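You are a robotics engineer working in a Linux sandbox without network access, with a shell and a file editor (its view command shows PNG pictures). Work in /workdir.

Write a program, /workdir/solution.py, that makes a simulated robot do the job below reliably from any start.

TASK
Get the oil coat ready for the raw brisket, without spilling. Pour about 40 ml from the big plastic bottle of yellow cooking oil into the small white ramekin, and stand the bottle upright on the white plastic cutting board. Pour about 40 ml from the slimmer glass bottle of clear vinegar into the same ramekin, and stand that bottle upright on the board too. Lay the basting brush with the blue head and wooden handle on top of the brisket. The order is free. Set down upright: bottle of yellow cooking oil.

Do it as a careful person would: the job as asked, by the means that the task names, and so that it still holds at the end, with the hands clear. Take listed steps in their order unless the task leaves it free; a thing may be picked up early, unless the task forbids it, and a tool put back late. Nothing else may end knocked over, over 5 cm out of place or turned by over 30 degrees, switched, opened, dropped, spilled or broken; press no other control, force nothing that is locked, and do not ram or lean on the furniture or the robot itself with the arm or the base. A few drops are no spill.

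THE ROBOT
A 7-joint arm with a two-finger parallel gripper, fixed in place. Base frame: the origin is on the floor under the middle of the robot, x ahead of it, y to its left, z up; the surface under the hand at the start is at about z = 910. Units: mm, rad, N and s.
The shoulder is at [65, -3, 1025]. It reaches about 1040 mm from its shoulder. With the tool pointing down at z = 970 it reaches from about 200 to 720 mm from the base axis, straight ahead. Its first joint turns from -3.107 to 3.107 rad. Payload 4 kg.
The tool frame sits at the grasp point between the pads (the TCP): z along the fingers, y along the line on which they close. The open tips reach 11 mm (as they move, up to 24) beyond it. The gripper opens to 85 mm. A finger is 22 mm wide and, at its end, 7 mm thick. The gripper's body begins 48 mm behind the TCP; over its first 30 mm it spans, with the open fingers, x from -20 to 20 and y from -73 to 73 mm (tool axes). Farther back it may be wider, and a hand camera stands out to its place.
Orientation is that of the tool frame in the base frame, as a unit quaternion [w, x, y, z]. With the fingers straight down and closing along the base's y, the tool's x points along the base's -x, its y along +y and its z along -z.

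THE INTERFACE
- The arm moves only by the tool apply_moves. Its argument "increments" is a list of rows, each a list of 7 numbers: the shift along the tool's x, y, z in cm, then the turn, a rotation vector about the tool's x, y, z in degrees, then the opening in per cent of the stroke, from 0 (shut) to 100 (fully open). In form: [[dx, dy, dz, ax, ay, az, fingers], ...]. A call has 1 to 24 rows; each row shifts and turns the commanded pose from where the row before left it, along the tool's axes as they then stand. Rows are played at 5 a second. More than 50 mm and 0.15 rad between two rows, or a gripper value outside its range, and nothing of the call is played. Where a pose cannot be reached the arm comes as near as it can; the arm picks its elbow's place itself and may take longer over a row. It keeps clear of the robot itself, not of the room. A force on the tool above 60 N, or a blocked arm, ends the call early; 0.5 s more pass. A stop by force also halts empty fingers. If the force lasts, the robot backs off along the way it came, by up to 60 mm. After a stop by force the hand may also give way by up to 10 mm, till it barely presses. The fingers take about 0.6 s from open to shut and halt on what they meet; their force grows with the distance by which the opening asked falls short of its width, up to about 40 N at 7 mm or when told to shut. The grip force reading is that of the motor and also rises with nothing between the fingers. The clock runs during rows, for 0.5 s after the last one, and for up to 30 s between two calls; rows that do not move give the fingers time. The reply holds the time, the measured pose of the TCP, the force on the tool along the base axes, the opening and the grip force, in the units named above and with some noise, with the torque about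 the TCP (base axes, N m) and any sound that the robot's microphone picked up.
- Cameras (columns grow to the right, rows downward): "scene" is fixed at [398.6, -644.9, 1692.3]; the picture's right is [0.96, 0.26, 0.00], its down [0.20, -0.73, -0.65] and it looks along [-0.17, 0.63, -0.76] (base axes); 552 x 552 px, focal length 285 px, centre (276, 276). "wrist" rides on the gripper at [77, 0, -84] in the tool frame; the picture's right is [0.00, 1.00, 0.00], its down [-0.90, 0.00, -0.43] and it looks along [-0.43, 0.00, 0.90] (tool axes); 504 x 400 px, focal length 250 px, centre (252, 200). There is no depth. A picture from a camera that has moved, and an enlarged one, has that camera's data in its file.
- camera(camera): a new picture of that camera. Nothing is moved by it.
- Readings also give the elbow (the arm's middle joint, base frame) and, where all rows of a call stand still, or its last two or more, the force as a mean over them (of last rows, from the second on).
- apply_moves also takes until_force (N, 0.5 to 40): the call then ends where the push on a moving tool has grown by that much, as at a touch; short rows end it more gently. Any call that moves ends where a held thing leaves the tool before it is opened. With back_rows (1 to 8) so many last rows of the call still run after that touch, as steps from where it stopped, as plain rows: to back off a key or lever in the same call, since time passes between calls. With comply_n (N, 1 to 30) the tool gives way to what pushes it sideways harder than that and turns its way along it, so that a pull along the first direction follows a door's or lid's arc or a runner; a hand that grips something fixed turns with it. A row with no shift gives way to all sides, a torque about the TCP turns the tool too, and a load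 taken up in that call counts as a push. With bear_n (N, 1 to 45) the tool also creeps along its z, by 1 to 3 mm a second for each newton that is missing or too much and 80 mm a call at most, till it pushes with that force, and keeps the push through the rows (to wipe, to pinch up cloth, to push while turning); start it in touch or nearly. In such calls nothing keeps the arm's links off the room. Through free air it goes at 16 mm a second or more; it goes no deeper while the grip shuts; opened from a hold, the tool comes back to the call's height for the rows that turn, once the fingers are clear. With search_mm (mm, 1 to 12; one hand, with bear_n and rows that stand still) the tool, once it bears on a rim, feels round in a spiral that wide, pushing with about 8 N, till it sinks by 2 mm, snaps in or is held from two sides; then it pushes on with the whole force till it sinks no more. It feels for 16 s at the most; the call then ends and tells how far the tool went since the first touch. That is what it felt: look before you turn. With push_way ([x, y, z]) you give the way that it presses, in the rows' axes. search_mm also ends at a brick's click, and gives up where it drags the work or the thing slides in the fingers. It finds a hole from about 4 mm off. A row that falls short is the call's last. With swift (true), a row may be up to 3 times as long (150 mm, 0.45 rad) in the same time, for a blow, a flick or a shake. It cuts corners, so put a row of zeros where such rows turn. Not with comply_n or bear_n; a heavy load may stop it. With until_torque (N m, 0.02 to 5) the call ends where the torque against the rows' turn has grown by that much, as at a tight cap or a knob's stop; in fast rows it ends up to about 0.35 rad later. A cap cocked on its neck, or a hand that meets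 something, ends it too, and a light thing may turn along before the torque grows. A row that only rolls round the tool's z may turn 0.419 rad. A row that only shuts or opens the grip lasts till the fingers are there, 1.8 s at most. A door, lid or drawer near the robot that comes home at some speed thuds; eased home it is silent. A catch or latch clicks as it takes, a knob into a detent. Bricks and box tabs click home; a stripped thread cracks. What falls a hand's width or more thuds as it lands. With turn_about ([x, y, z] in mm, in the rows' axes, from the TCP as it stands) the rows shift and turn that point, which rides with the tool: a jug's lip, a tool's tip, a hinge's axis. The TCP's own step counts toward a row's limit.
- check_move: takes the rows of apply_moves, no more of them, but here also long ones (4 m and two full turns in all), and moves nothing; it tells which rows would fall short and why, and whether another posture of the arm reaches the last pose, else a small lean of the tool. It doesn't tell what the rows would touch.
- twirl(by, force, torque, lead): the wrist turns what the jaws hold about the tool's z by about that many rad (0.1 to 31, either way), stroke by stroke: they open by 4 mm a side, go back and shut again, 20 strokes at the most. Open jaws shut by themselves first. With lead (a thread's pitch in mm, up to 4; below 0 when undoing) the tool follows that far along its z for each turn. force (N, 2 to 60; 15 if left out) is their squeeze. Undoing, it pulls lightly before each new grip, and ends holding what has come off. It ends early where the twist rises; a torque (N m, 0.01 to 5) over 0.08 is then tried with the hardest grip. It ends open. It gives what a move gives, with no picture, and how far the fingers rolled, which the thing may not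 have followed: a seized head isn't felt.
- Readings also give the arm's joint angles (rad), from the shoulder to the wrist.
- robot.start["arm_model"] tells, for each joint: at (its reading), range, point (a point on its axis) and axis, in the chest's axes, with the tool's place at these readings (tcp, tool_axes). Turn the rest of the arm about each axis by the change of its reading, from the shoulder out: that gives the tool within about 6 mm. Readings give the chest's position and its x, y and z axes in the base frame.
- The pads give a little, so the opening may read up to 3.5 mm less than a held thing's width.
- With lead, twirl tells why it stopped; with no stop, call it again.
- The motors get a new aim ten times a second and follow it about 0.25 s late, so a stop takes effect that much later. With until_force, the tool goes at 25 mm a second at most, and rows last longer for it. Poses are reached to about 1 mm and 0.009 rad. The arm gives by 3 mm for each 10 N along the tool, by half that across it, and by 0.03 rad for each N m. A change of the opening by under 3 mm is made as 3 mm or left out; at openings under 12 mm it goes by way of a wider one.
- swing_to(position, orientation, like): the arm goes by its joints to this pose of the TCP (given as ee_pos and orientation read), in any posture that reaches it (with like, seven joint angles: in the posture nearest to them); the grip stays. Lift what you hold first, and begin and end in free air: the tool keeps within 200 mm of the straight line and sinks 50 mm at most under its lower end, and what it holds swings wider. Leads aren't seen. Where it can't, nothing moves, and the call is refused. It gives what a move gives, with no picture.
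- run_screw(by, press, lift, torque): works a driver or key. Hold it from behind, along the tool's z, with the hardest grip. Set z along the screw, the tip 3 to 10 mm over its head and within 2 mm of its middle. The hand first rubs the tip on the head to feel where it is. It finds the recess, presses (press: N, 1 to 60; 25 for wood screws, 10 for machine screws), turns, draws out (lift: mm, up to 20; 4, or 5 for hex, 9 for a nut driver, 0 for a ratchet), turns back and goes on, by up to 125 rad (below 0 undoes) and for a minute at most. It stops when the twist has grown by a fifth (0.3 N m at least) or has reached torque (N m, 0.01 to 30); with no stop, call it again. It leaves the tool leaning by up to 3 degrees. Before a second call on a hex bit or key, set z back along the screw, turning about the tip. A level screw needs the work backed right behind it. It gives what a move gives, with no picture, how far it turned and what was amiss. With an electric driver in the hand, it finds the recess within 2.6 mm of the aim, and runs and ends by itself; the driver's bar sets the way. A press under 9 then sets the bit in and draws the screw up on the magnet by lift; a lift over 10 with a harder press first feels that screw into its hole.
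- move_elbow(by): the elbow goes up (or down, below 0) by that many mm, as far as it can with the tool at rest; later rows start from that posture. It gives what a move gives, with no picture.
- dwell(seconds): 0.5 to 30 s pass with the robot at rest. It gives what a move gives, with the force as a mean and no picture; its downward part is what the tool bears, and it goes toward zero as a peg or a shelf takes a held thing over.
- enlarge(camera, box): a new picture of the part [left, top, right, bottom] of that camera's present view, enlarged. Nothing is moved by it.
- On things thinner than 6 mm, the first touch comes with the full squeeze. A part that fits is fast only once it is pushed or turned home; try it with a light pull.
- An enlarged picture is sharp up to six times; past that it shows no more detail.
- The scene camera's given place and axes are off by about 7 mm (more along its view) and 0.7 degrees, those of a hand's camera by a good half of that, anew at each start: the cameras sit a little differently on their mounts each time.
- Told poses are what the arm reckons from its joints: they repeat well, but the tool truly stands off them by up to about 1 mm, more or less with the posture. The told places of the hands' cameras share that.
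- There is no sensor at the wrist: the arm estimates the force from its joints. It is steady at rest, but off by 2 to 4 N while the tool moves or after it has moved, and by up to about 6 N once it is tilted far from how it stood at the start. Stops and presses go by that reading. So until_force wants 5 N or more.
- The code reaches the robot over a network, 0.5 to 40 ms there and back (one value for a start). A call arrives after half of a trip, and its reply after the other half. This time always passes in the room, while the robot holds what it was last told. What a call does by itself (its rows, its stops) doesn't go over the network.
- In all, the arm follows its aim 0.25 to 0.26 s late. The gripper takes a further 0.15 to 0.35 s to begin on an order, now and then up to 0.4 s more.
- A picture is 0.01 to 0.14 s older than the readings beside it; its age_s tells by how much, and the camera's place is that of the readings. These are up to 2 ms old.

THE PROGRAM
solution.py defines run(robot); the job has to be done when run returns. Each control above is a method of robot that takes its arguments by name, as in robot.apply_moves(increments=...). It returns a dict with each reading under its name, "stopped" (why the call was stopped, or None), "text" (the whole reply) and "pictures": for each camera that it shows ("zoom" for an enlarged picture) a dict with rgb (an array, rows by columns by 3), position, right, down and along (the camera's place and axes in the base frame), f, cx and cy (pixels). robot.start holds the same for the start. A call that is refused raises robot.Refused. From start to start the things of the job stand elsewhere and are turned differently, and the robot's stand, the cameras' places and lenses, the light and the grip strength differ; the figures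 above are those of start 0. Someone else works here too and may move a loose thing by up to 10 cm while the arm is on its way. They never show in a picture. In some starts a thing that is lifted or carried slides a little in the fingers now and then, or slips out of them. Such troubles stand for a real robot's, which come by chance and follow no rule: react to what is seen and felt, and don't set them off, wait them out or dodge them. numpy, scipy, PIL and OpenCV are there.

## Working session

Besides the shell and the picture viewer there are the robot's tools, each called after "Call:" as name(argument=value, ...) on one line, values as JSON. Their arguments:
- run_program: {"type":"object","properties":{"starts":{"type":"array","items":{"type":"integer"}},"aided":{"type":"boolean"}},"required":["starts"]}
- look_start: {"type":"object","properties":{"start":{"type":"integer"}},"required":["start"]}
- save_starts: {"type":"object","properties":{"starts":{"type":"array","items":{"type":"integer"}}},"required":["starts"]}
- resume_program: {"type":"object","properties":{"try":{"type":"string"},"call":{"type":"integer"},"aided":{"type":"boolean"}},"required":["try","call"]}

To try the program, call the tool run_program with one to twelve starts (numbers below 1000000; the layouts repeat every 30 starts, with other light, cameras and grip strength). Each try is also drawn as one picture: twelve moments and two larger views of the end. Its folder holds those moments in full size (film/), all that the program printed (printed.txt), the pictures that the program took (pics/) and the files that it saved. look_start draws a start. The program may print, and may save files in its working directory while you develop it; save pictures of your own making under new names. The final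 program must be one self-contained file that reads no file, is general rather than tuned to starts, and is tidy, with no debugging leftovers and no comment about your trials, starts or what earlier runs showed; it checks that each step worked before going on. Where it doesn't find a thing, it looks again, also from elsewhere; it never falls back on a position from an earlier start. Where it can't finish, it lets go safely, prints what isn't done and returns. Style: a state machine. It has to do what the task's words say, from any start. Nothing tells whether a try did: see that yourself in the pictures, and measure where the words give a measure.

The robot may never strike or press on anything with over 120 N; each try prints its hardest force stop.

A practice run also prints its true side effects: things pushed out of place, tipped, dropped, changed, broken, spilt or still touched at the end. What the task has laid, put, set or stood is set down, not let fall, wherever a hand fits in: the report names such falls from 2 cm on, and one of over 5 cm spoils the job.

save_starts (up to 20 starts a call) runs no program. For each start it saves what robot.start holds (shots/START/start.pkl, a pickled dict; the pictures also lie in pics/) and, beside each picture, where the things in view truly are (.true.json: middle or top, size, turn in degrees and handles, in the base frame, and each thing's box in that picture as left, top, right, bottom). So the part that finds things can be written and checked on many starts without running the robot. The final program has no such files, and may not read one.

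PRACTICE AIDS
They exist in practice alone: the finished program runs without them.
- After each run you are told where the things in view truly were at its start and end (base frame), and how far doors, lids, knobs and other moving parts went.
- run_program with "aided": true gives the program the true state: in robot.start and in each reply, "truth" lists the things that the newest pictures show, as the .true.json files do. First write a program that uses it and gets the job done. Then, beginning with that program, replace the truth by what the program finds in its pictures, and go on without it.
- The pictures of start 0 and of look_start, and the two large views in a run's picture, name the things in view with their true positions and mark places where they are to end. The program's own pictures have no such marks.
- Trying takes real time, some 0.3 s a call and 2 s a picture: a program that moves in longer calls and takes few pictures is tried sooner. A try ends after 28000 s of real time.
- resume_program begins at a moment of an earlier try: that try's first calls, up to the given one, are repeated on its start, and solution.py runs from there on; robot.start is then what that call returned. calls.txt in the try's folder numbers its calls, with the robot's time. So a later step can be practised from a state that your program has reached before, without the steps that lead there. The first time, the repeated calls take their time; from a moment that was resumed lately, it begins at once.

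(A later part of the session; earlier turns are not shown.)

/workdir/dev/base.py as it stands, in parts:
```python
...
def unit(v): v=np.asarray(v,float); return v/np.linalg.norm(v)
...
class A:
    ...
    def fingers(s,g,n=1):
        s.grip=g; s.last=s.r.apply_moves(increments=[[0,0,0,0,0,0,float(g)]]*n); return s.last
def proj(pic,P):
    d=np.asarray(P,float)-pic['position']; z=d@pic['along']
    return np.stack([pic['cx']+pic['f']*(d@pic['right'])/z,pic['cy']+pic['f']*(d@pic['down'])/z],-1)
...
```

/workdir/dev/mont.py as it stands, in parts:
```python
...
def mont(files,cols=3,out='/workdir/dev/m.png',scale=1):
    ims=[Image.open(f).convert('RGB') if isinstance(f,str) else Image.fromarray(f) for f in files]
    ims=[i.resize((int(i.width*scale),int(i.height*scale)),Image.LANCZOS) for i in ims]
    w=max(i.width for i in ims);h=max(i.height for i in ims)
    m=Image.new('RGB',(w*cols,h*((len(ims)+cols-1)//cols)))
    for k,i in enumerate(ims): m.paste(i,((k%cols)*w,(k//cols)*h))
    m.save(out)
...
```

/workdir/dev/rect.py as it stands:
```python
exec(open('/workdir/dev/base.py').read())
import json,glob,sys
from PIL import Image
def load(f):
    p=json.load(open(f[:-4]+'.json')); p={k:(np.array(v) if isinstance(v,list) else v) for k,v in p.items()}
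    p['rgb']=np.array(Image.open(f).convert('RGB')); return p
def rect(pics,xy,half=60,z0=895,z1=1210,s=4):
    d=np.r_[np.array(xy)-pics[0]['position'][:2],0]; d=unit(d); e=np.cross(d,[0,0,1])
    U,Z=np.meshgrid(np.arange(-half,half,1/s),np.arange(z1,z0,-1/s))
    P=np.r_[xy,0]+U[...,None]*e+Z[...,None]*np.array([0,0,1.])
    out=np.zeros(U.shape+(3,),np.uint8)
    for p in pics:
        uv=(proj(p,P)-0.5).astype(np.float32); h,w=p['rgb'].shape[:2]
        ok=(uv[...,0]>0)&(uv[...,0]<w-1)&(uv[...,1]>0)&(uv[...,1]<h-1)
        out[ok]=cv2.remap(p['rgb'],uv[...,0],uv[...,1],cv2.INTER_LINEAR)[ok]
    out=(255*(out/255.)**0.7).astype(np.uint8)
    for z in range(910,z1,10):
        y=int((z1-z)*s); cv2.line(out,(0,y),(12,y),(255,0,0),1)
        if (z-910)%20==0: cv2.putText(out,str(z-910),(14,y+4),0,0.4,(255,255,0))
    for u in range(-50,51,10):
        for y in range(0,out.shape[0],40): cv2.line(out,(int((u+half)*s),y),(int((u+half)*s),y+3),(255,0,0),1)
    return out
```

View /workdir/dev/m.png

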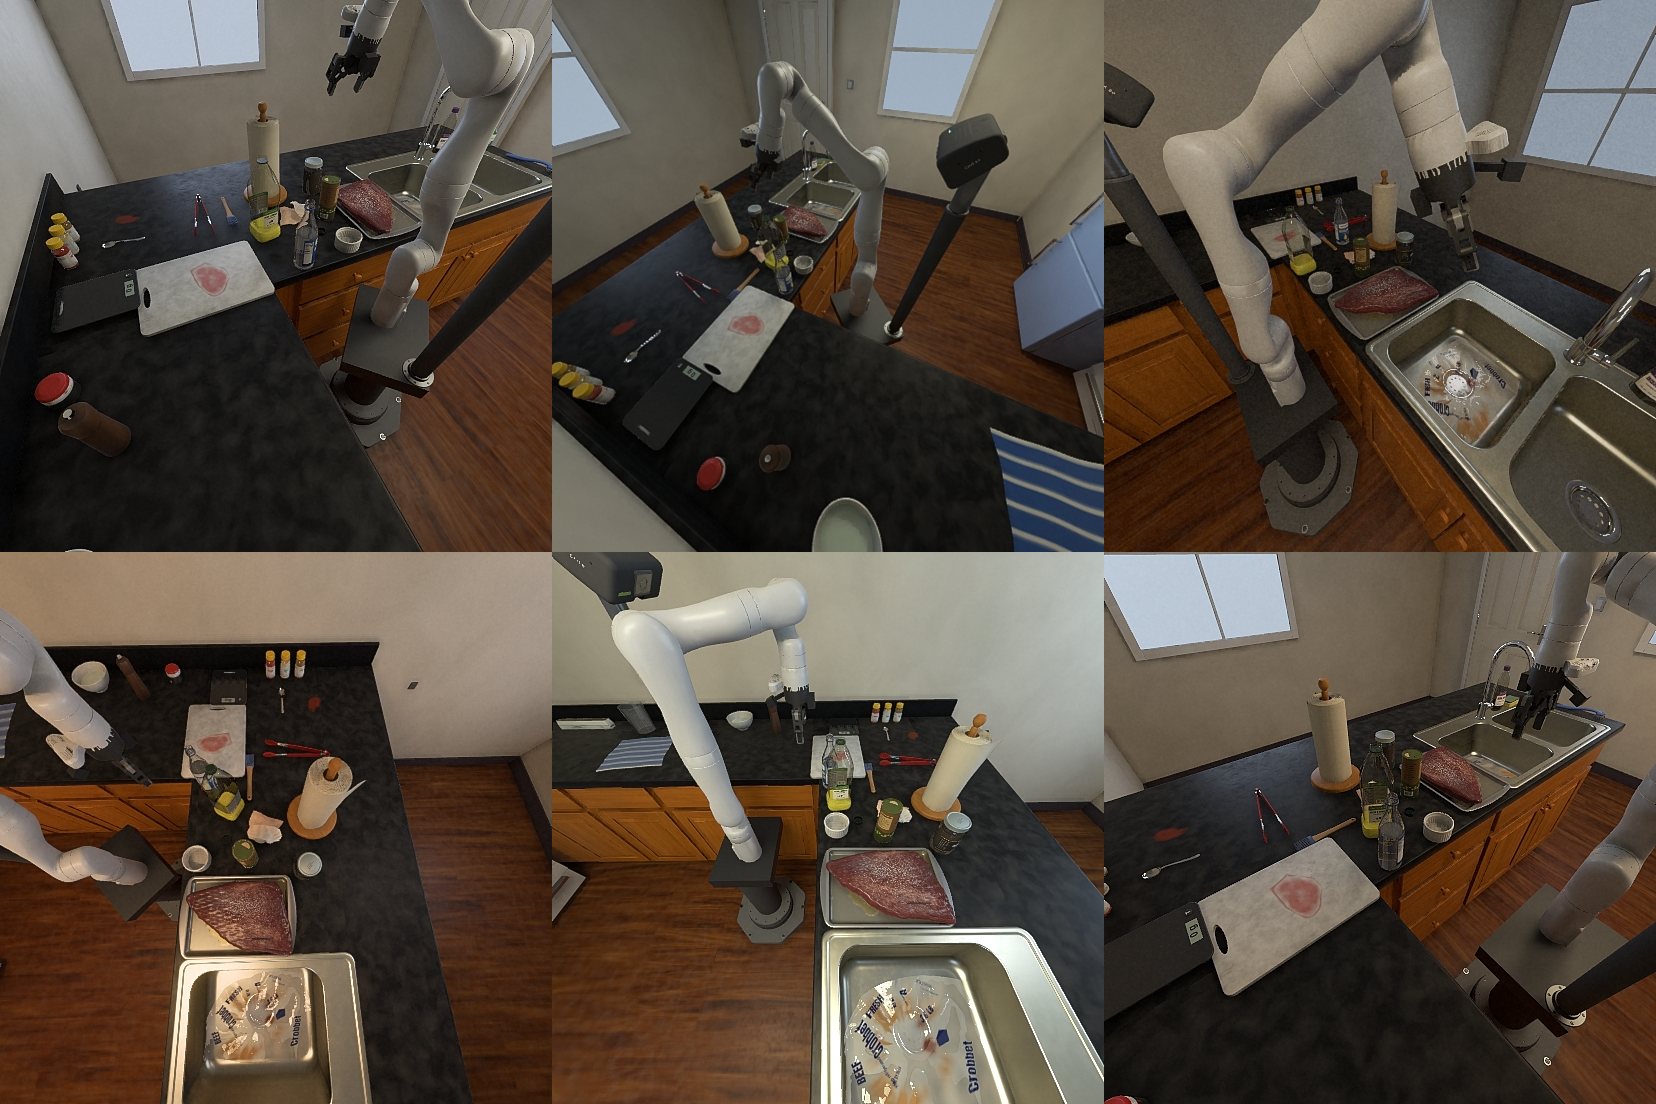

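```bash
cd /workdir; python3 - <<'E'
exec(open('/workdir/dev/rect.py').read())
np.set_printoptions(precision=1,suppress=True)
def tri(obs):
    A=np.zeros((3,3));b=np.zeros(3)
    for s,u,v in obs:
        p=load(f'shots/{s}/pics/000_scene.png'); d=unit(p['along']+p['right']*(u-p['cx'])/p['f']+p['down']*(v-p['cy'])/p['f'])
        M=np.eye(3)-np.outer(d,d);A+=M;b+=M@p['position']
    X=np.linalg.solve(A,b); print(X,[ (s,proj(load(f'shots/{s}/pics/000_scene.png'),X)-[u,v]) for s,u,v in obs]); return X
tri([(0,205,40),(11,420,150),(19,68,23)])
tri([(2,418,378),(11,341,332),(13,453,448),(21,139,378)])
tri([(0,199,92),(11,406,210)])
E
python3 - <<'E'
exec(open('/workdir/dev/rect.py').read())
from dev.mont import mont
f=sorted(glob.glob('runs/012_start2/pics/*wrist.png'))[1:]
mont(f,4,scale=0.8)
E
```

```text
[  -8.9  168.1 1531.1] [(0, array([-1.7,  5.8])), (11, array([-2.9,  6.3])), (19, array([ -6.4, -17. ]))]
[-61.3 165.7 713.1] [(2, array([-1.5, -3.1])), (11, array([0. , 0.3])), (13, array([1.3, 4.3])), (21, array([ 0.3, -0.5]))]
[ -45.4  179.  1418.7] [(0, array([1.7, 2.6])), (11, array([ 2.5, -2.6]))]
```

View /workdir/dev/m.png

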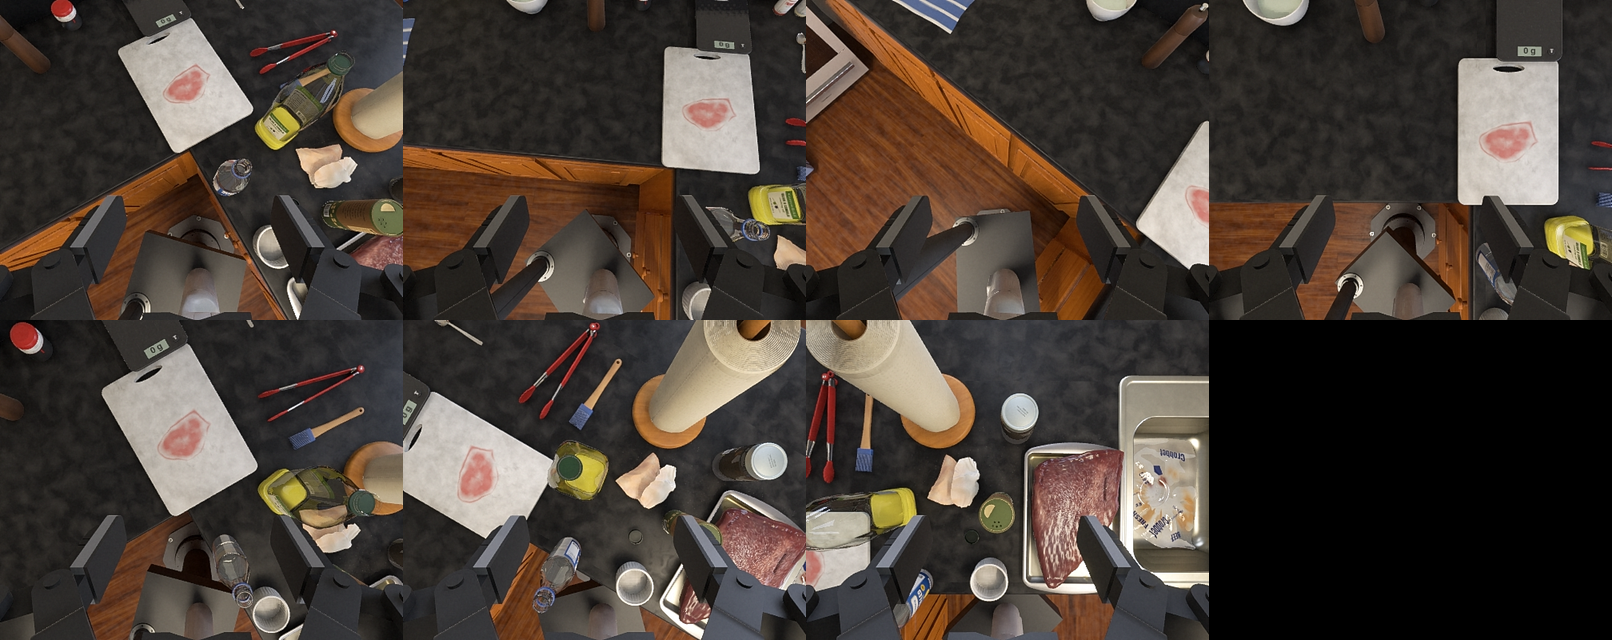

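```bash
mkdir -p /workdir/src; cd /workdir; cat > src/a_head.py <<'E'
"""Pours oil and vinegar into the ramekin, stands both bottles on the board and lays the brush on the brisket.

All lengths are mm in the base frame, and all angles are rad unless a name says otherwise.
"""
from dataclasses import dataclass

import cv2
import numpy as np
from scipy import ndimage, optimize
from scipy.sparse import csgraph
from scipy.spatial.transform import Rotation

COUNTER = 910.0
UP = np.array([0.0, 0.0, 1.0])
STROKE = 85.0
HAND_CAMERA = np.array([77.0, 0.0, -84.0])

BOARD_THICKNESS = 11.0
RAMEKIN_RADIUS, RAMEKIN_HEIGHT = 44.5, 46.0
BRUSH_LENGTH = 206.0
DOSE_ML = 40.0


@dataclass(frozen=True)
class Bottle:
    """The shape of a bottle, and how it is held and tipped. Heights count from its foot."""
    name: str
    height: float
    tiers: tuple            # (radius, top) of the stacked cylinders that enclose it
    mouth_radius: float
    ring_height: float      # the coloured ring on its neck
    ring_radius: float
    grip_height: float
    grip_width: float
    dry_tilt: float         # degrees to which it tips without pouring
    last_tilt: float
    lowest_lip: float
    density: float


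OIL = Bottle("oil", 286.0, ((54, 205), (43, 235), (30, 260), (18, 286)), 13.0, 275.0, 16.5,
             231.0, 73.0, 80.0, 112.0, 80.0, 0.92)
VINEGAR = Bottle("vinegar", 233.0, ((33, 155), (25, 180), (16, 233)), 10.0, 217.0, 15.5,
                 201.0, 24.0, 68.0, 100.0, 95.0, 1.0)


class Trouble(Exception):
    """A step did not work out."""


# ---------------------------------------------------------------- geometry

def unit(v):
    return np.asarray(v, float) / np.linalg.norm(v)


def wrap(angle, period=2 * np.pi):
    return (angle + period / 2) % period - period / 2


def heading(azimuth):
    return np.stack([np.cos(azimuth), np.sin(azimuth), np.zeros_like(azimuth, dtype=float)], -1)


def turn(axis, angle):
    """Rotation matrices about one coordinate axis (0, 1 or 2)."""
    angle = np.asarray(angle, float)
    i, j = (axis + 1) % 3, (axis + 2) % 3
    out = np.zeros(angle.shape + (3, 3))
    out[..., axis, axis] = 1
    out[..., i, i] = out[..., j, j] = np.cos(angle)
    out[..., j, i], out[..., i, j] = np.sin(angle), -np.sin(angle)
    return out


def hand_axes(azimuth, pitch=0.0, roll=0.0):
    """The tool pointing along an azimuth with its camera on top, pitched down, then rolled about the fingers."""
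    level = np.array([[0.0, 0.0, 1.0], [0.0, -1.0, 0.0], [1.0, 0.0, 0.0]])
    return turn(2, azimuth) @ turn(1, pitch) @ level @ turn(2, roll)


def circle(centre, radius, z, count=48):
    return np.array([centre[0], centre[1], z]) + radius * heading(np.arange(count) * 2 * np.pi / count)


def segment_distance(points, a, b):
    along = b - a
    share = np.clip(((points - a) * along).sum(-1) / (along * along).sum(-1), 0, 1)
    return np.linalg.norm(points - a - share[..., None] * along, axis=-1)


E
cat > src/b_plan.py <<'E'
# ---------------------------------------------------------------- the robot's shape and the room

class Kinematics:
    """The arm as shoulder, elbow and wrist; its inverse keeps the elbow up."""

    def __init__(self, start):
        model = start["arm_model"]
        points = np.array(model["point"] + [model["tcp"]]) + start["chest position"]
        self.shoulder = np.array([points[0, 0], points[0, 1], points[1, 2]])
        self.upper, self.fore, self.hand = np.linalg.norm(points[[3, 5, 7]] - points[[1, 3, 5]], axis=1)
        self.low, self.high = np.array(model["range"]).T

    def forward(self, q):
        """TCP, tool axes and elbow for rows of joint angles."""
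        upper = turn(2, q[:, 0]) @ turn(1, q[:, 1])
        fore = upper @ turn(2, -q[:, 2]) @ turn(1, q[:, 3])
        axes = fore @ turn(2, -q[:, 4]) @ turn(1, q[:, 5]) @ turn(2, np.pi - q[:, 6])
        elbow = self.shoulder + self.upper * upper[:, :, 2]
        return elbow + self.fore * fore[:, :, 2] + self.hand * axes[:, :, 2], axes, elbow

    def inverse(self, tcp, axes, bend):
        """Joint angles for poses, with the wrist bent down (1) or up (-1). Out of reach gives a straight elbow."""
        reach = tcp - self.hand * axes[:, :, 2] - self.shoulder
        span = np.linalg.norm(reach, axis=1)
        q = np.zeros((len(reach), 7))
        q[:, 0] = np.arctan2(reach[:, 1], reach[:, 0])
        q[:, 3] = np.arccos(np.clip((span ** 2 - self.upper ** 2 - self.fore ** 2) / (2 * self.upper * self.fore), -1, 1))
        q[:, 1] = np.arccos(reach[:, 2] / span) - np.arctan2(self.fore * np.sin(q[:, 3]),
                                                             self.upper + self.fore * np.cos(q[:, 3]))
        rest = (turn(2, q[:, 0]) @ turn(1, q[:, 1] + q[:, 3])).transpose(0, 2, 1) @ axes @ turn(2, np.pi)
        q[:, 5] = bend * np.arccos(np.clip(rest[:, 2, 2], -1, 1))
        q[:, 4] = -np.arctan2(bend * rest[:, 1, 2], bend * rest[:, 0, 2])
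        q[:, 6] = -np.arctan2(bend * rest[:, 2, 1], -bend * rest[:, 2, 0])
        return q

    def slack(self, q):
        """How far the nearest joint is from its end, or the elbow from being stretched."""
        return np.minimum(np.minimum(q - self.low, self.high - q).min(1), q[:, 3] - 0.25)


def hand_spheres(gap):
    """Spheres (x, y, z, radius; tool frame) round the wrist, the gripper and its cameras."""
    half = gap / 2
    spheres = [(0, 0, z, 46) for z in (-310, -265, -220, -175, -130)] + [(0, 0, -88, 40), (77, 0, -92, 27)]
    for side in (-1, 1):
        spheres += [(58, side * 25, -160, 28), (0, side * (36 + half / 5), -72, 28),
                    (0, side * (20 + half * 0.8), -38, 19), (0, side * (half + 6), -12, 14),
                    (0, side * (half + 3), 12 - half / 4, 12)]
    return np.array(spheres, float)


def bottle_spheres(bottle, grip_height):
    """Spheres (tool frame) round a bottle that is held from the side."""
    radius = bottle.tiers[0][0]
    spheres = [(8, y, z, 8) for y, z, _ in circle((0, 0), radius - 6, 0, 10)]
    for height in np.arange(radius, bottle.height, 30.0):
        spheres.append((height, 0, 0, next(r for r, top in bottle.tiers if top - r / 2 > height or top == bottle.height)))
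    return np.array(spheres, float) - [grip_height, 0, 0, 0]


class Room:
    """What the arm has to keep clear of: the counter, a height map of the clutter, and the job's things."""
    CELL = 10.0
    CORNER = np.array([-400.0, -900.0, COUNTER])
    SHAPE = (150, 200, 52)
    MAST = np.array([[-58.0, 168.0, 700.0], [-50.0, 168.0, 1800.0]])
    HEAD = np.array([[-20.0, 168.0, 1520.0], [-20.0, 168.0, 1700.0]])

    def __init__(self, kinematics):
        self.kin = kinematics
        self.things = {}
        self.set_clutter(np.zeros(self.SHAPE[:2]))

    def set_clutter(self, heights):
        self.heights = heights
        solid = np.arange(self.SHAPE[2]) * self.CELL < np.maximum(heights + self.CELL / 2, 1)[:, :, None]
        self.field = ndimage.distance_transform_edt(~solid).astype(np.float32) * self.CELL

    def set_thing(self, name, foot, tiers):
        self.things[name] = [(foot[0], foot[1], radius, foot[2] + top) for radius, top in tiers]

    def distance(self, points, without=()):
        index = np.moveaxis((points - self.CORNER) / self.CELL, -1, 0)
        out = ndimage.map_coordinates(self.field, index, order=1, mode="nearest")
        for name, tiers in self.things.items():
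            if name not in without:
                off = np.hypot(points[..., 0] - tiers[0][0], points[..., 1] - tiers[0][1])
                for _, _, radius, top in tiers:
                    out = np.minimum(out, np.hypot(np.maximum(off - radius, 0), np.maximum(points[..., 2] - top, 0)))
        return out

    def clearance(self, q, spheres, without=()):
        """The least gap round the arm and the given tool spheres in each posture; negative at a joint's end."""
        kin = self.kin
        tcp, axes, elbow = kin.forward(q)
        wrist = tcp - kin.hand * axes[:, :, 2]
        share = np.linspace(0.15, 1, 6)[None, :, None]
        links = np.concatenate([kin.shoulder + share * (elbow - kin.shoulder)[:, None],
                                elbow[:, None] + share * (wrist - elbow)[:, None]], 1)
        tool = tcp[:, None] + spheres[:, :3] @ axes.transpose(0, 2, 1)
        points = np.concatenate([links, tool], 1)
        radii = np.concatenate([np.full(links.shape[1], 48.0), spheres[:, 3]])
        gap = np.minimum(self.distance(points, without), segment_distance(points, *self.MAST) - 32)
        gap = (np.minimum(gap, segment_distance(points, *self.HEAD) - 95) - radii).min(1)
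        own = np.minimum(segment_distance(tool, kin.shoulder - 300 * UP, kin.shoulder),
                         segment_distance(tool, kin.shoulder, elbow[:, None]))
        gap = np.minimum(gap, (own - 52 - spheres[:, 3]).min(1))
        return np.minimum(gap, 400 * (kin.slack(q) - 0.05))


# ---------------------------------------------------------------- planning

def between(a, b, scale, step=15.0):
    """States on the straight line from a to b, about a step apart."""
    count = max(2, int(np.linalg.norm((b - a) * scale) / step) + 2)
    return a + np.linspace(0, 1, count)[:, None] * (b - a)


def find_route(start, goal, vias, clearance, scale, margin):
    """The shortest chain of straight legs over the vias that keeps the margin, or as much of it as its ends allow."""
    ends = clearance(np.array([start, goal]))
    nodes = np.vstack([start, goal, vias[clearance(vias) > margin + 5]])
    cost = np.linalg.norm((nodes[:, None] - nodes[None]) * scale, axis=2) + 40.0
    checked = set()
    for _ in range(400):
        _, before = csgraph.dijkstra(cost, indices=0, return_predecessors=True)
        if before[1] < 0:
            return None
        chain = [1]
        while chain[-1] != 0:
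            chain.append(before[chain[-1]])
        for leg in zip(chain, chain[1:]):
            if leg in checked:
                continue
            states = between(nodes[leg[0]], nodes[leg[1]], scale)
            near = [end - 2 + 0.1 * np.maximum(np.linalg.norm((states - node) * scale, axis=1) - 30, 0)
                    for end, node in zip(ends, nodes)]
            if np.any(clearance(states) < np.minimum(margin, np.minimum(*near))):
                cost[leg] = cost[leg[::-1]] = np.inf
                break
            checked.add(leg)
        else:
            return nodes[chain[::-1]]
    return None


def side_poses(states):
    """Poses of the level hand for rows of (x, y, z, azimuth, roll)."""
    return states[:, :3], hand_axes(states[:, 3], 0.0, states[:, 4])


@dataclass
class Pour:
    """A way of tipping a bottle over the ramekin by rolling the level hand."""
    bottle: Bottle
    target: np.ndarray      # the ramekin's middle
    mouth: np.ndarray       # the middle of the bottle's mouth in the tool frame
    azimuth: float
    side: int
    extra: float            # added height

    def states(self, tilts_deg):
        bottle, degrees = self.bottle, np.atleast_1d(np.asarray(tilts_deg, float))
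        tilt = np.radians(degrees)
        drop = bottle.height * np.cos(tilt) + (bottle.tiers[0][0] - bottle.mouth_radius) * np.sin(tilt)
        floor = np.interp(degrees, [40, 62], [RAMEKIN_HEIGHT + 24, 18])
        lowest = np.interp(degrees, [bottle.dry_tilt, bottle.dry_tilt + 10], [125, bottle.lowest_lip])
        forward = heading(self.azimuth - self.side * np.pi / 2)
        lip = np.array([*self.target[:2], COUNTER + self.extra]) - 10 * forward
        lip = lip + np.maximum(floor + drop, lowest)[:, None] * UP
        axes = hand_axes(self.azimuth, 0.0, self.side * tilt)
        tcp = lip - axes @ (self.mouth + [0, self.side * bottle.mouth_radius, 0])
        return np.column_stack([tcp, np.full(len(tilt), self.azimuth), self.side * tilt])


class Planner:
    """Chooses grips, pours and standing places, and the routes between them."""
    JOINT_SCALE = np.array([600.0, 600.0, 400.0, 500.0, 250.0, 300.0, 100.0])
    SIDE_SCALE = np.array([1.0, 1.0, 1.0, 250.0, 200.0])
    AZIMUTHS = np.radians(np.arange(-150.0, 200.0, 5.0))
    CARRY_HEIGHTS = (70.0, 185.0, 260.0)
    BACK_OFF = 95.0

    def __init__(self, kinematics, room):
        self.kin, self.room = kinematics, room
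        self.random = np.random.default_rng(0)

    def side_joints(self, states):
        return self.kin.inverse(*side_poses(np.atleast_2d(states)), -1)

    def side_clearance(self, states, spheres, without=()):
        """Clearance of level-hand states, which also shun the wrist's singular, straight posture."""
        flat = states.reshape(-1, 5)
        q = self.side_joints(flat)
        gap = np.minimum(self.room.clearance(q, spheres, without), 400 * (-q[:, 5] - 0.1))
        return gap.reshape(states.shape[:-1])

    def swing_route(self, start, goal, spheres, without=()):
        """Postures to swing through."""
        for margin, count in ((35.0, 0), (35.0, 150), (20.0, 250), (10.0, 400)):
            blend = self.random.uniform(0, 1, (count, 1)).round() * 0.8 + self.random.uniform(0, 0.2, (count, 1))
            vias = start + blend * (goal - start) + self.random.normal(0, 0.3, (count, 7)) * [1, 1, 0.2, 1, 1, 1.5, 0.5]
            vias[:, [1, 3]] -= self.random.uniform(0, 0.45, (count, 2))
            route = find_route(start, goal, np.vstack([vias, goal]), lambda q: self.room.clearance(q, spheres, without),
                               self.JOINT_SCALE, margin)
            if route is not None:
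                return route
        return None

    def carry_route(self, start, goal, bottle, spheres):
        """Level-hand states that bring an upright bottle from start to goal, as low over the counter as they can."""
        def clearance(states):
            return self.side_clearance(states, spheres, [bottle.name])

        for lift in self.CARRY_HEIGHTS:
            a, b = start.copy(), goal.copy()
            a[2] = b[2] = COUNTER + bottle.grip_height + lift
            b[2] = max(b[2], goal[2])
            if min(clearance(np.array([a, b]))) < 3:
                continue
            for margin, count in ((22.0, 0), (22.0, 300), (12.0, 500)):
                vias = a + self.random.uniform(-0.1, 1.1, (count, 1)) * (b - a)
                vias += self.random.normal(0, 1, (count, 5)) * [110, 110, 0, 0.5, 0]
                vias[:, 2] = a[2]
                route = find_route(a, b, np.vstack([vias, b]), clearance, self.SIDE_SCALE, margin)
                if route is not None:
                    return np.vstack([start, route, goal])
        return None

    def approach(self, bottle, foot, azimuth):
        """Level-hand states from the stand-off to the grip. A shoulder is come down on from a little above."""
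        grip = np.array([foot[0], foot[1], foot[2] + bottle.grip_height, azimuth, 0.0])
        over = grip + [0, 0, 16.0 if bottle is OIL else 0.0, 0, 0]
        back = np.array([*heading(azimuth), 0, 0])
        return np.array([over - self.BACK_OFF * back, over - self.BACK_OFF / 2 * back, over, grip])

    def grip_clearance(self, bottle, foot):
        """For each azimuth, the room for the open hand to come to a standing bottle and lift it."""
        states = np.array([self.approach(bottle, foot, azimuth) for azimuth in self.AZIMUTHS])
        states = np.concatenate([states, states[:, -1:] + [0, 0, self.CARRY_HEIGHTS[0], 0, 0]], 1)
        return self.side_clearance(states, hand_spheres(STROKE), [bottle.name]).min(1)

    def pour_clearance(self, pours, spheres):
        bottle = pours[0].bottle
        tilts = np.r_[0:60:15, 60:bottle.last_tilt - 5:8]
        return self.side_clearance(np.array([pour.states(tilts) for pour in pours]), spheres, [bottle.name]).min(1)

    def pours(self, bottle, target, mouth, spheres):
        """(cost, pour) for the ways of pouring that have room, best first."""
        pours = [Pour(bottle, target, mouth, azimuth, side, extra)
                 for azimuth in self.AZIMUTHS for side in (-1, 1) for extra in (0.0, 12.0, 24.0)]
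        gaps = self.pour_clearance(pours, spheres)
        costs = [30 / (gap - 2) + pour.extra / 30 if gap > 6 else np.inf for pour, gap in zip(pours, gaps)]
        return sorted(((c, p) for c, p in zip(costs, pours) if c < np.inf), key=lambda pair: pair[0])

    def pour_route(self, start, bottle, target, mouth, spheres, pours=None):
        """The best pour that can be reached from a level-hand state, and the route to it."""
        pours = self.pours(bottle, target, mouth, spheres) if pours is None else pours
        first = self.side_joints(start)[0]
        costs = [cost + 0.6 * np.abs(self.side_joints(pour.states(0))[0] - first)[[0, 4]].sum() for cost, pour in pours]
        for index in np.argsort(costs)[:40:10]:
            pour = pours[index][1]
            route = self.carry_route(start, pour.states(0)[0], bottle, spheres)
            if route is not None:
                return pour, route
        return None, None

    def grips(self, bottle, foot, faces, target):
        """Azimuths of the grip, best first: with room round the hand, square to flat faces, and near a good pour."""
        gaps = self.grip_clearance(bottle, foot)
        spheres = np.vstack([hand_spheres(bottle.grip_width), bottle_spheres(bottle, bottle.grip_height)])
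        mouth = np.array([bottle.height - bottle.grip_height, 0.0, 0.0])
        pours = self.pours(bottle, target, mouth, spheres) if target is not None else []
        if target is not None and not pours:
            return
        pour_joints = np.array([self.side_joints(pour.states(0))[0] for _, pour in pours])
        options = []
        for azimuth, gap in zip(self.AZIMUTHS, gaps):
            if gap < 10:
                continue
            cost = 40 / gap
            if faces is not None:
                cost += (wrap(azimuth - faces, np.pi / 2) / 0.25) ** 2
            if pours:
                joints = self.side_joints(self.approach(bottle, foot, azimuth)[-1])
                cost += (np.array([c for c, _ in pours]) + 0.6 * np.abs(pour_joints - joints)[:, [0, 4]].sum(1)).min()
            options.append((cost, azimuth))
        for _, azimuth in sorted(options)[:12]:
            start = self.approach(bottle, foot, azimuth)[-1]
            if not pours or self.pour_route(start, bottle, target, mouth, spheres, pours)[0] is not None:
                yield azimuth

    def stand_route(self, start, bottle, spots, spheres):
        """The route to the best of the (x, y, cost) spots on the board at which the hand can let go and back off."""
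        first = self.side_joints(start)[0]
        options = []
        for x, y, cost in spots:
            foot = np.array([x, y, COUNTER + BOARD_THICKNESS])
            gaps = self.grip_clearance(bottle, foot)
            goals = np.array([self.approach(bottle, foot, azimuth)[-1] for azimuth in self.AZIMUTHS])
            costs = cost + 60 / np.maximum(gaps, 1) + 0.4 * np.abs(self.side_joints(goals) - first)[:, [0, 4]].sum(1)
            options += [(c, tuple(goal)) for c, goal, gap in zip(costs, goals, gaps) if gap > 12]
        for _, goal in sorted(options)[:60:6]:
            route = self.carry_route(start, np.array(goal) + [0, 0, 25, 0, 0], bottle, spheres)
            if route is not None:
                return route
        return None


E
cat > dev/truth.py <<'E'
def kitchen(truth):
    """dev only: obstacles from the truth via the kitchen frame."""
    T={t['name']:t for t in truth}
    b=T['meat board']; a=np.radians(b['yaw']-90); Rk=turn(2,a)[:2,:2]; o=np.array(b['top'][:2])-Rk@[400,490]
    gx,gy=np.meshgrid(np.arange(Room.SHAPE[0])*10+Room.CORNER[0],np.arange(Room.SHAPE[1])*10+Room.CORNER[1],indexing='ij')
    K=(np.stack([gx,gy],-1)-o)@Rk; H=np.zeros(gx.shape)
    for x,y,r,h in ((550,-40,36,158),(748,-84,42,137),(792,120,60,300),(792,120,20,358),(792,120,97,20),(611,75,65,46),(50,750,30,160),(467,32,18,12),(740,397,60,30),(560,-225,100,45),(440,-200,60,40),(732,-770,30,330)):
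        H[np.hypot(K[...,0]-x,K[...,1]-y)<r]=np.maximum(h,H[np.hypot(K[...,0]-x,K[...,1]-y)<r])
    m=(abs(K[...,0]-517)<195)&(abs(K[...,1]+228)<130); H[m]=np.maximum(H[m],18)
    m=(abs(K[...,0]-400)<130)&(abs(K[...,1]-490)<190); H[m]=11
    H[K[...,1]>930]=500
    return H,Rk,o
E
cat > dev/plantest.py <<'E'
import sys,pickle,json,time
for f in ('src/a_head.py','src/b_plan.py','dev/truth.py'): exec(open('/workdir/'+f).read())
np.set_printoptions(precision=2,suppress=True,linewidth=170)
for s in (map(int,sys.argv[1:]) if sys.argv[1:] else range(30)):
    st=pickle.load(open(f'shots/{s}/start.pkl','rb')); truth=json.load(open(f'shots/{s}/pics/000_scene.true.json'))['things']
    T={t['name']:t for t in truth}; kin=Kinematics(st); room=Room(kin); P=Planner(kin,room)
    H,Rk,o=kitchen(truth); room.set_clutter(H)
    feet={b.name:np.r_[T[n]['centre'][:2],COUNTER] for b,n in ((OIL,'bottle of cooking oil'),(VINEGAR,'bottle of vinegar'))}
    ram=np.r_[T['rub bowl']['centre'][:2],COUNTER]
    room.set_thing('ramekin',ram,[(45,46)])
    for b in (OIL,VINEGAR): room.set_thing(b.name,feet[b.name],b.tiers)
    q=np.array(st['joint angles']); err=np.linalg.norm(kin.forward(q[None])[0][0]-st['ee_pos'])
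    q=kin.inverse(np.array([[400,100,1330.]]),hand_axes(np.array([0.3]),1.0),1)[0]
    out=f'{s:2d}'; t0=time.time()
    for b in (OIL,VINEGAR):
        faces=np.radians(T['bottle of cooking oil']['yaw']) if b is OIL else None
        az=next(P.grips(b,feet[b.name],faces,ram),None)
        if az is None: out+=f' | {b.name} NO GRIP'; break
        ap=P.approach(b,feet[b.name],az); r0=P.swing_route(q,P.side_joints(ap[0])[0],hand_spheres(85))
        sph=np.vstack([hand_spheres(b.grip_width),bottle_spheres(b,b.grip_height)]); mouth=np.array([b.height-b.grip_height,0,0])
        pour,r1=P.pour_route(ap[-1],b,ram,mouth,sph)
        if pour is None: out+=' NO POUR'; break
        spots=[(*(Rk@[400+dx,490+dy]+o),0) for dx in (-50,0,50) for dy in ((90,) if b is OIL else (-70,))]
        r2=P.stand_route(pour.states(0)[0],b,spots,sph)
        out+=f' | {b.name} az {np.degrees(az):4.0f} off {np.degrees(wrap(az-(faces or az),np.pi/2)):3.0f} gap {P.grip_clearance(b,feet[b.name])[np.argmin(abs(P.AZIMUTHS-az))]:3.0f} sw {None if r0 is None else len(r0)} pour {np.degrees(pour.azimuth):4.0f} {pour.side:2d} +{pour.extra:2.0f} gap {P.pour_clearance([pour],sph)[0]:3.0f} n{len(r1)} h{r1[1,2]-910-b.grip_height:.0f}'
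        if r2 is None: out+=' NO STAND'; break
        out+=f' st n{len(r2)} h{r2[1,2]-910-b.grip_height:.0f} az {np.degrees(r2[-1,3]):4.0f}'
        foot=np.r_[r2[-1,:2],921]; room.set_thing(b.name,foot,b.tiers); q=P.side_joints(P.approach(b,foot,r2[-1,3])[0])[0]
    print(out,f'{time.time()-t0:.1f}s',flush=True)
E
python3 dev/plantest.py
```

```text
 0 | oil az   75 off  -1 gap  67 sw 3 pour  -45  1 +24 gap  20 n6 h70 st n6 h70 az  -15 | vinegar az   90 off   0 gap  88 sw 4 pour   65  1 +12 gap  19 n4 h70 st n4 h70 az   95 1.2s
 1 | oil az   15 off   0 gap  69 sw 3 pour    5  1 +24 gap  20 n4 h70 st n5 h70 az   20 | vinegar az  -70 off   0 gap 106 sw 3 pour -100 -1 +24 gap  27 n4 h70 st n4 h70 az  -30 1.0s
 2 | oil NO GRIP 0.2s
 3 | oil az   60 off   0 gap  63 sw 3 pour   60  1 +24 gap  20 n4 h70 st n5 h70 az   70 | vinegar az  -30 off   0 gap  62 sw 3 pour  -45  1 +24 gap  27 n4 h70 st n4 h70 az    5 1.0s
 4 | oil az  110 off   5 gap  23 sw 2 pour  105  1 +24 gap  20 n5 h70 st n6 h70 az  160 | vinegar az  120 off   0 gap  80 sw 3 pour  105  1 +24 gap  27 n4 h70 st n4 h70 az  130 1.0s
 5 | oil az   60 off   0 gap  59 sw 3 pour  -35  1 +12 gap  13 n5 h70 st n5 h70 az  -15 | vinegar az   95 off   0 gap  69 sw 4 pour   65  1 +12 gap  19 n4 h70 st n4 h70 az   95 0.8s
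 6 | oil az   60 off   0 gap  59 sw 3 pour  -35  1 +24 gap  20 n5 h70 st n5 h70 az  -15 | vinegar az   90 off   0 gap  73 sw 4 pour   65  1 +12 gap  19 n4 h70 st n4 h70 az   95 0.8s
 7 | oil NO GRIP 0.1s
 8 | oil az   70 off  10 gap  47 sw 3 pour  -45  1 +12 gap  10 n6 h70 st n5 h70 az  120 | vinegar az   95 off   0 gap  63 sw 3 pour  -45  1 +24 gap  10 n5 h70 st n6 h70 az   85 2.4s
 9 | oil az   85 off  -4 gap  55 sw 3 pour   65  1 +24 gap  20 n4 h70 st n5 h70 az  110 | vinegar az   90 off   0 gap  97 sw 3 pour   65  1 +24 gap  27 n4 h70 st n4 h70 az   95 0.8s
10 | oil az   20 off   5 gap  65 sw 3 pour   20  1 + 0 gap   9 n4 h70 st n5 h70 az   65 | vinegar az  -55 off   0 gap 100 sw 3 pour  -85  1 +12 gap  19 n4 h70 st n4 h70 az  -50 0.9s
11 | oil NO GRIP 0.1s
12 | oil az   60 off   0 gap  58 sw 3 pour   70  1 +24 gap  20 n4 h70 st n5 h70 az   60 | vinegar az   80 off   0 gap 105 sw 4 pour   65  1 +24 gap  27 n4 h70 st n4 h70 az   95 0.8s
13 | oil az   65 off   5 gap  57 sw 3 pour   75  1 +24 gap  20 n4 h70 st n5 h70 az   60 | vinegar az   95 off   0 gap 100 sw 4 pour   70  1 +24 gap  27 n4 h70 st n4 h70 az   90 0.8s
14 | oil az   50 off  18 gap  55 sw 3 pour   55  1 +24 gap  20 n4 h70 st n5 h70 az   70 | vinegar az  -30 off   0 gap  62 sw 3 pour  -55 -1 +24 gap  27 n4 h70 st n4 h70 az    5 1.0s
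15 | oil NO GRIP 0.1s
16 | oil NO GRIP 0.1s
17 | oil az   20 off   5 gap  48 sw 3 pour   15  1 +24 gap  20 n5 h70 st n5 h70 az   20 | vinegar az  -70 off   0 gap  99 sw 3 pour  -85  1 +24 gap  27 n4 h70 st n4 h70 az  -30 0.9s
18 | oil az   60 off   0 gap  63 sw 3 pour   70  1 +24 gap  20 n4 h70 st n5 h70 az   75 | vinegar az   85 off   0 gap 107 sw 4 pour   65  1 +24 gap  27 n4 h70 st n4 h70 az   95 1.0s
19 | oil az   80 off -17 gap  33 sw 3 pour   60  1 +24 gap  20 n4 h70 st n5 h70 az  115 | vinegar az   85 off   0 gap 103 sw 3 pour   55  1 +24 gap  27 n4 h70 st n4 h70 az   95 0.9s
20 | oil az   95 off  -4 gap  27 sw 3 pour   70  1 +24 gap  20 n4 h70 st n5 h70 az  105 | vinegar az   90 off   0 gap  89 sw 3 pour   70  1 +24 gap  27 n4 h70 st n4 h70 az   95 0.8s
21 | oil az   95 off   3 gap  66 sw 3 pour  105  1 +12 gap  12 n4 h70 st n4 h70 az  105 | vinegar az   95 off   0 gap  28 sw 3 pour  105  1 +24 gap  27 n4 h70 st n4 h70 az  130 0.6s
22 | oil NO GRIP 0.1s
23 | oil az   60 off   0 gap  66 sw 3 pour   70  1 +24 gap  19 n4 h70 st n5 h70 az  110 | vinegar az   90 off   0 gap 102 sw 3 pour   65  1 +24 gap  27 n4 h70 st n4 h70 az   95 0.7s
24 | oil az   65 off   5 gap  47 sw 3 pour   70  1 + 0 gap   9 n4 h70 st n5 h70 az  115 | vinegar az   90 off   0 gap  68 sw 3 pour   70  1 +24 gap  26 n4 h70 st n4 h70 az   95 0.6s
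25 | oil az   65 off   5 gap  67 sw 3 pour   70  1 +24 gap  20 n4 h70 st n6 h70 az   65 | vinegar az   95 off   0 gap 107 sw 3 pour   65  1 +24 gap  27 n4 h70 st n4 h70 az   95 0.8s
26 | oil az   20 off   5 gap  54 sw 3 pour   10  1 +24 gap  20 n4 h70 st n5 h70 az   10 | vinegar az  -65 off   0 gap  87 sw 3 pour -105 -1 +24 gap  27 n4 h70 st n4 h70 az  -30 0.6s
27 | oil az   85 off  -6 gap  36 sw 3 pour   65  1 +24 gap  20 n4 h70 st n5 h70 az   75 | vinegar az   85 off   0 gap 109 sw 4 pour   65  1 +24 gap  27 n4 h70 st n4 h70 az   95 0.9s
28 | oil az  -60 off   8 gap  23 sw 3 pour  -75  1 +24 gap  20 n4 h70 st n6 h70 az  -20 | vinegar az  -45 off   0 gap 107 sw 2 pour  -55  1 +24 gap  27 n4 h70 st n4 h70 az  -25 1.0s
29 | oil az   65 off   5 gap  57 sw 3 pour   75  1 +24 gap  20 n4 h70 st n5 h70 az  105 | vinegar az   90 off   0 gap  89 sw 3 pour   70  1 +24 gap  27 n4 h70 st n4 h70 az   95 0.8s
```

```bash
cd /workdir; ls; ls src dev runs; wc -l src/* dev/*.py; cat src/a_head.py
```

```text
dev
pics
runs
shots
solution.py
src
start0
dev:
base.py
kin.py
last.sh
list.py
m.png
mont.py
plantest.py
rect.py
t.py
truth.py

runs:
003_start0
004_start0
005_start27
006_start0
007_start0
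008_start0
009_start0
010_start0
011_start0
012_start0
012_start11
012_start13
012_start2
012_start21
012_start4

src:
a_head.py
b_plan.py
   91 src/a_head.py
  309 src/b_plan.py
   54 dev/base.py
   37 dev/kin.py
   13 dev/list.py
   10 dev/mont.py
   29 dev/plantest.py
   22 dev/rect.py
    7 dev/t.py
   12 dev/truth.py
  584 total
"""Pours oil and vinegar into the ramekin, stands both bottles on the board and lays the brush on the brisket.

All lengths are mm in the base frame, and all angles are rad unless a name says otherwise.
"""
from dataclasses import dataclass

import cv2
import numpy as np
from scipy import ndimage, optimize
from scipy.sparse import csgraph
from scipy.spatial.transform import Rotation

COUNTER = 910.0
UP = np.array([0.0, 0.0, 1.0])
STROKE = 85.0
HAND_CAMERA = np.array([77.0, 0.0, -84.0])

BOARD_THICKNESS = 11.0
RAMEKIN_RADIUS, RAMEKIN_HEIGHT = 44.5, 46.0
BRUSH_LENGTH = 206.0
DOSE_ML = 40.0


@dataclass(frozen=True)
class Bottle:
    """The shape of a bottle, and how it is held and tipped. Heights count from its foot."""
    name: str
    height: float
    tiers: tuple            # (radius, top) of the stacked cylinders that enclose it
    mouth_radius: float
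    ring_height: float      # the coloured ring on its neck
    ring_radius: float
    grip_height: float
    grip_width: float
    dry_tilt: float         # degrees to which it tips without pouring
    last_tilt: float
    lowest_lip: float
    density: float


OIL = Bottle("oil", 286.0, ((54, 205), (43, 235), (30, 260), (18, 286)), 13.0, 275.0, 16.5,
             231.0, 73.0, 80.0, 112.0, 80.0, 0.92)
VINEGAR = Bottle("vinegar", 233.0, ((33, 155), (25, 180), (16, 233)), 10.0, 217.0, 15.5,
                 201.0, 24.0, 68.0, 100.0, 95.0, 1.0)


class Trouble(Exception):
    """A step did not work out."""


# ---------------------------------------------------------------- geometry

def unit(v):
    return np.asarray(v, float) / np.linalg.norm(v)


def wrap(angle, period=2 * np.pi):
    return (angle + period / 2) % period - period / 2


def heading(azimuth):
    return np.stack([np.cos(azimuth), np.sin(azimuth), np.zeros_like(azimuth, dtype=float)], -1)


def turn(axis, angle):
    """Rotation matrices about one coordinate axis (0, 1 or 2)."""
    angle = np.asarray(angle, float)
    i, j = (axis + 1) % 3, (axis + 2) % 3
    out = np.zeros(angle.shape + (3, 3))
    out[..., axis, axis] = 1
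    out[..., i, i] = out[..., j, j] = np.cos(angle)
    out[..., j, i], out[..., i, j] = np.sin(angle), -np.sin(angle)
    return out


def hand_axes(azimuth, pitch=0.0, roll=0.0):
    """The tool pointing along an azimuth with its camera on top, pitched down, then rolled about the fingers."""
    level = np.array([[0.0, 0.0, 1.0], [0.0, -1.0, 0.0], [1.0, 0.0, 0.0]])
    return turn(2, azimuth) @ turn(1, pitch) @ level @ turn(2, roll)


def circle(centre, radius, z, count=48):
    return np.array([centre[0], centre[1], z]) + radius * heading(np.arange(count) * 2 * np.pi / count)


def segment_distance(points, a, b):
    along = b - a
    share = np.clip(((points - a) * along).sum(-1) / (along * along).sum(-1), 0, 1)
    return np.linalg.norm(points - a - share[..., None] * along, axis=-1)
```

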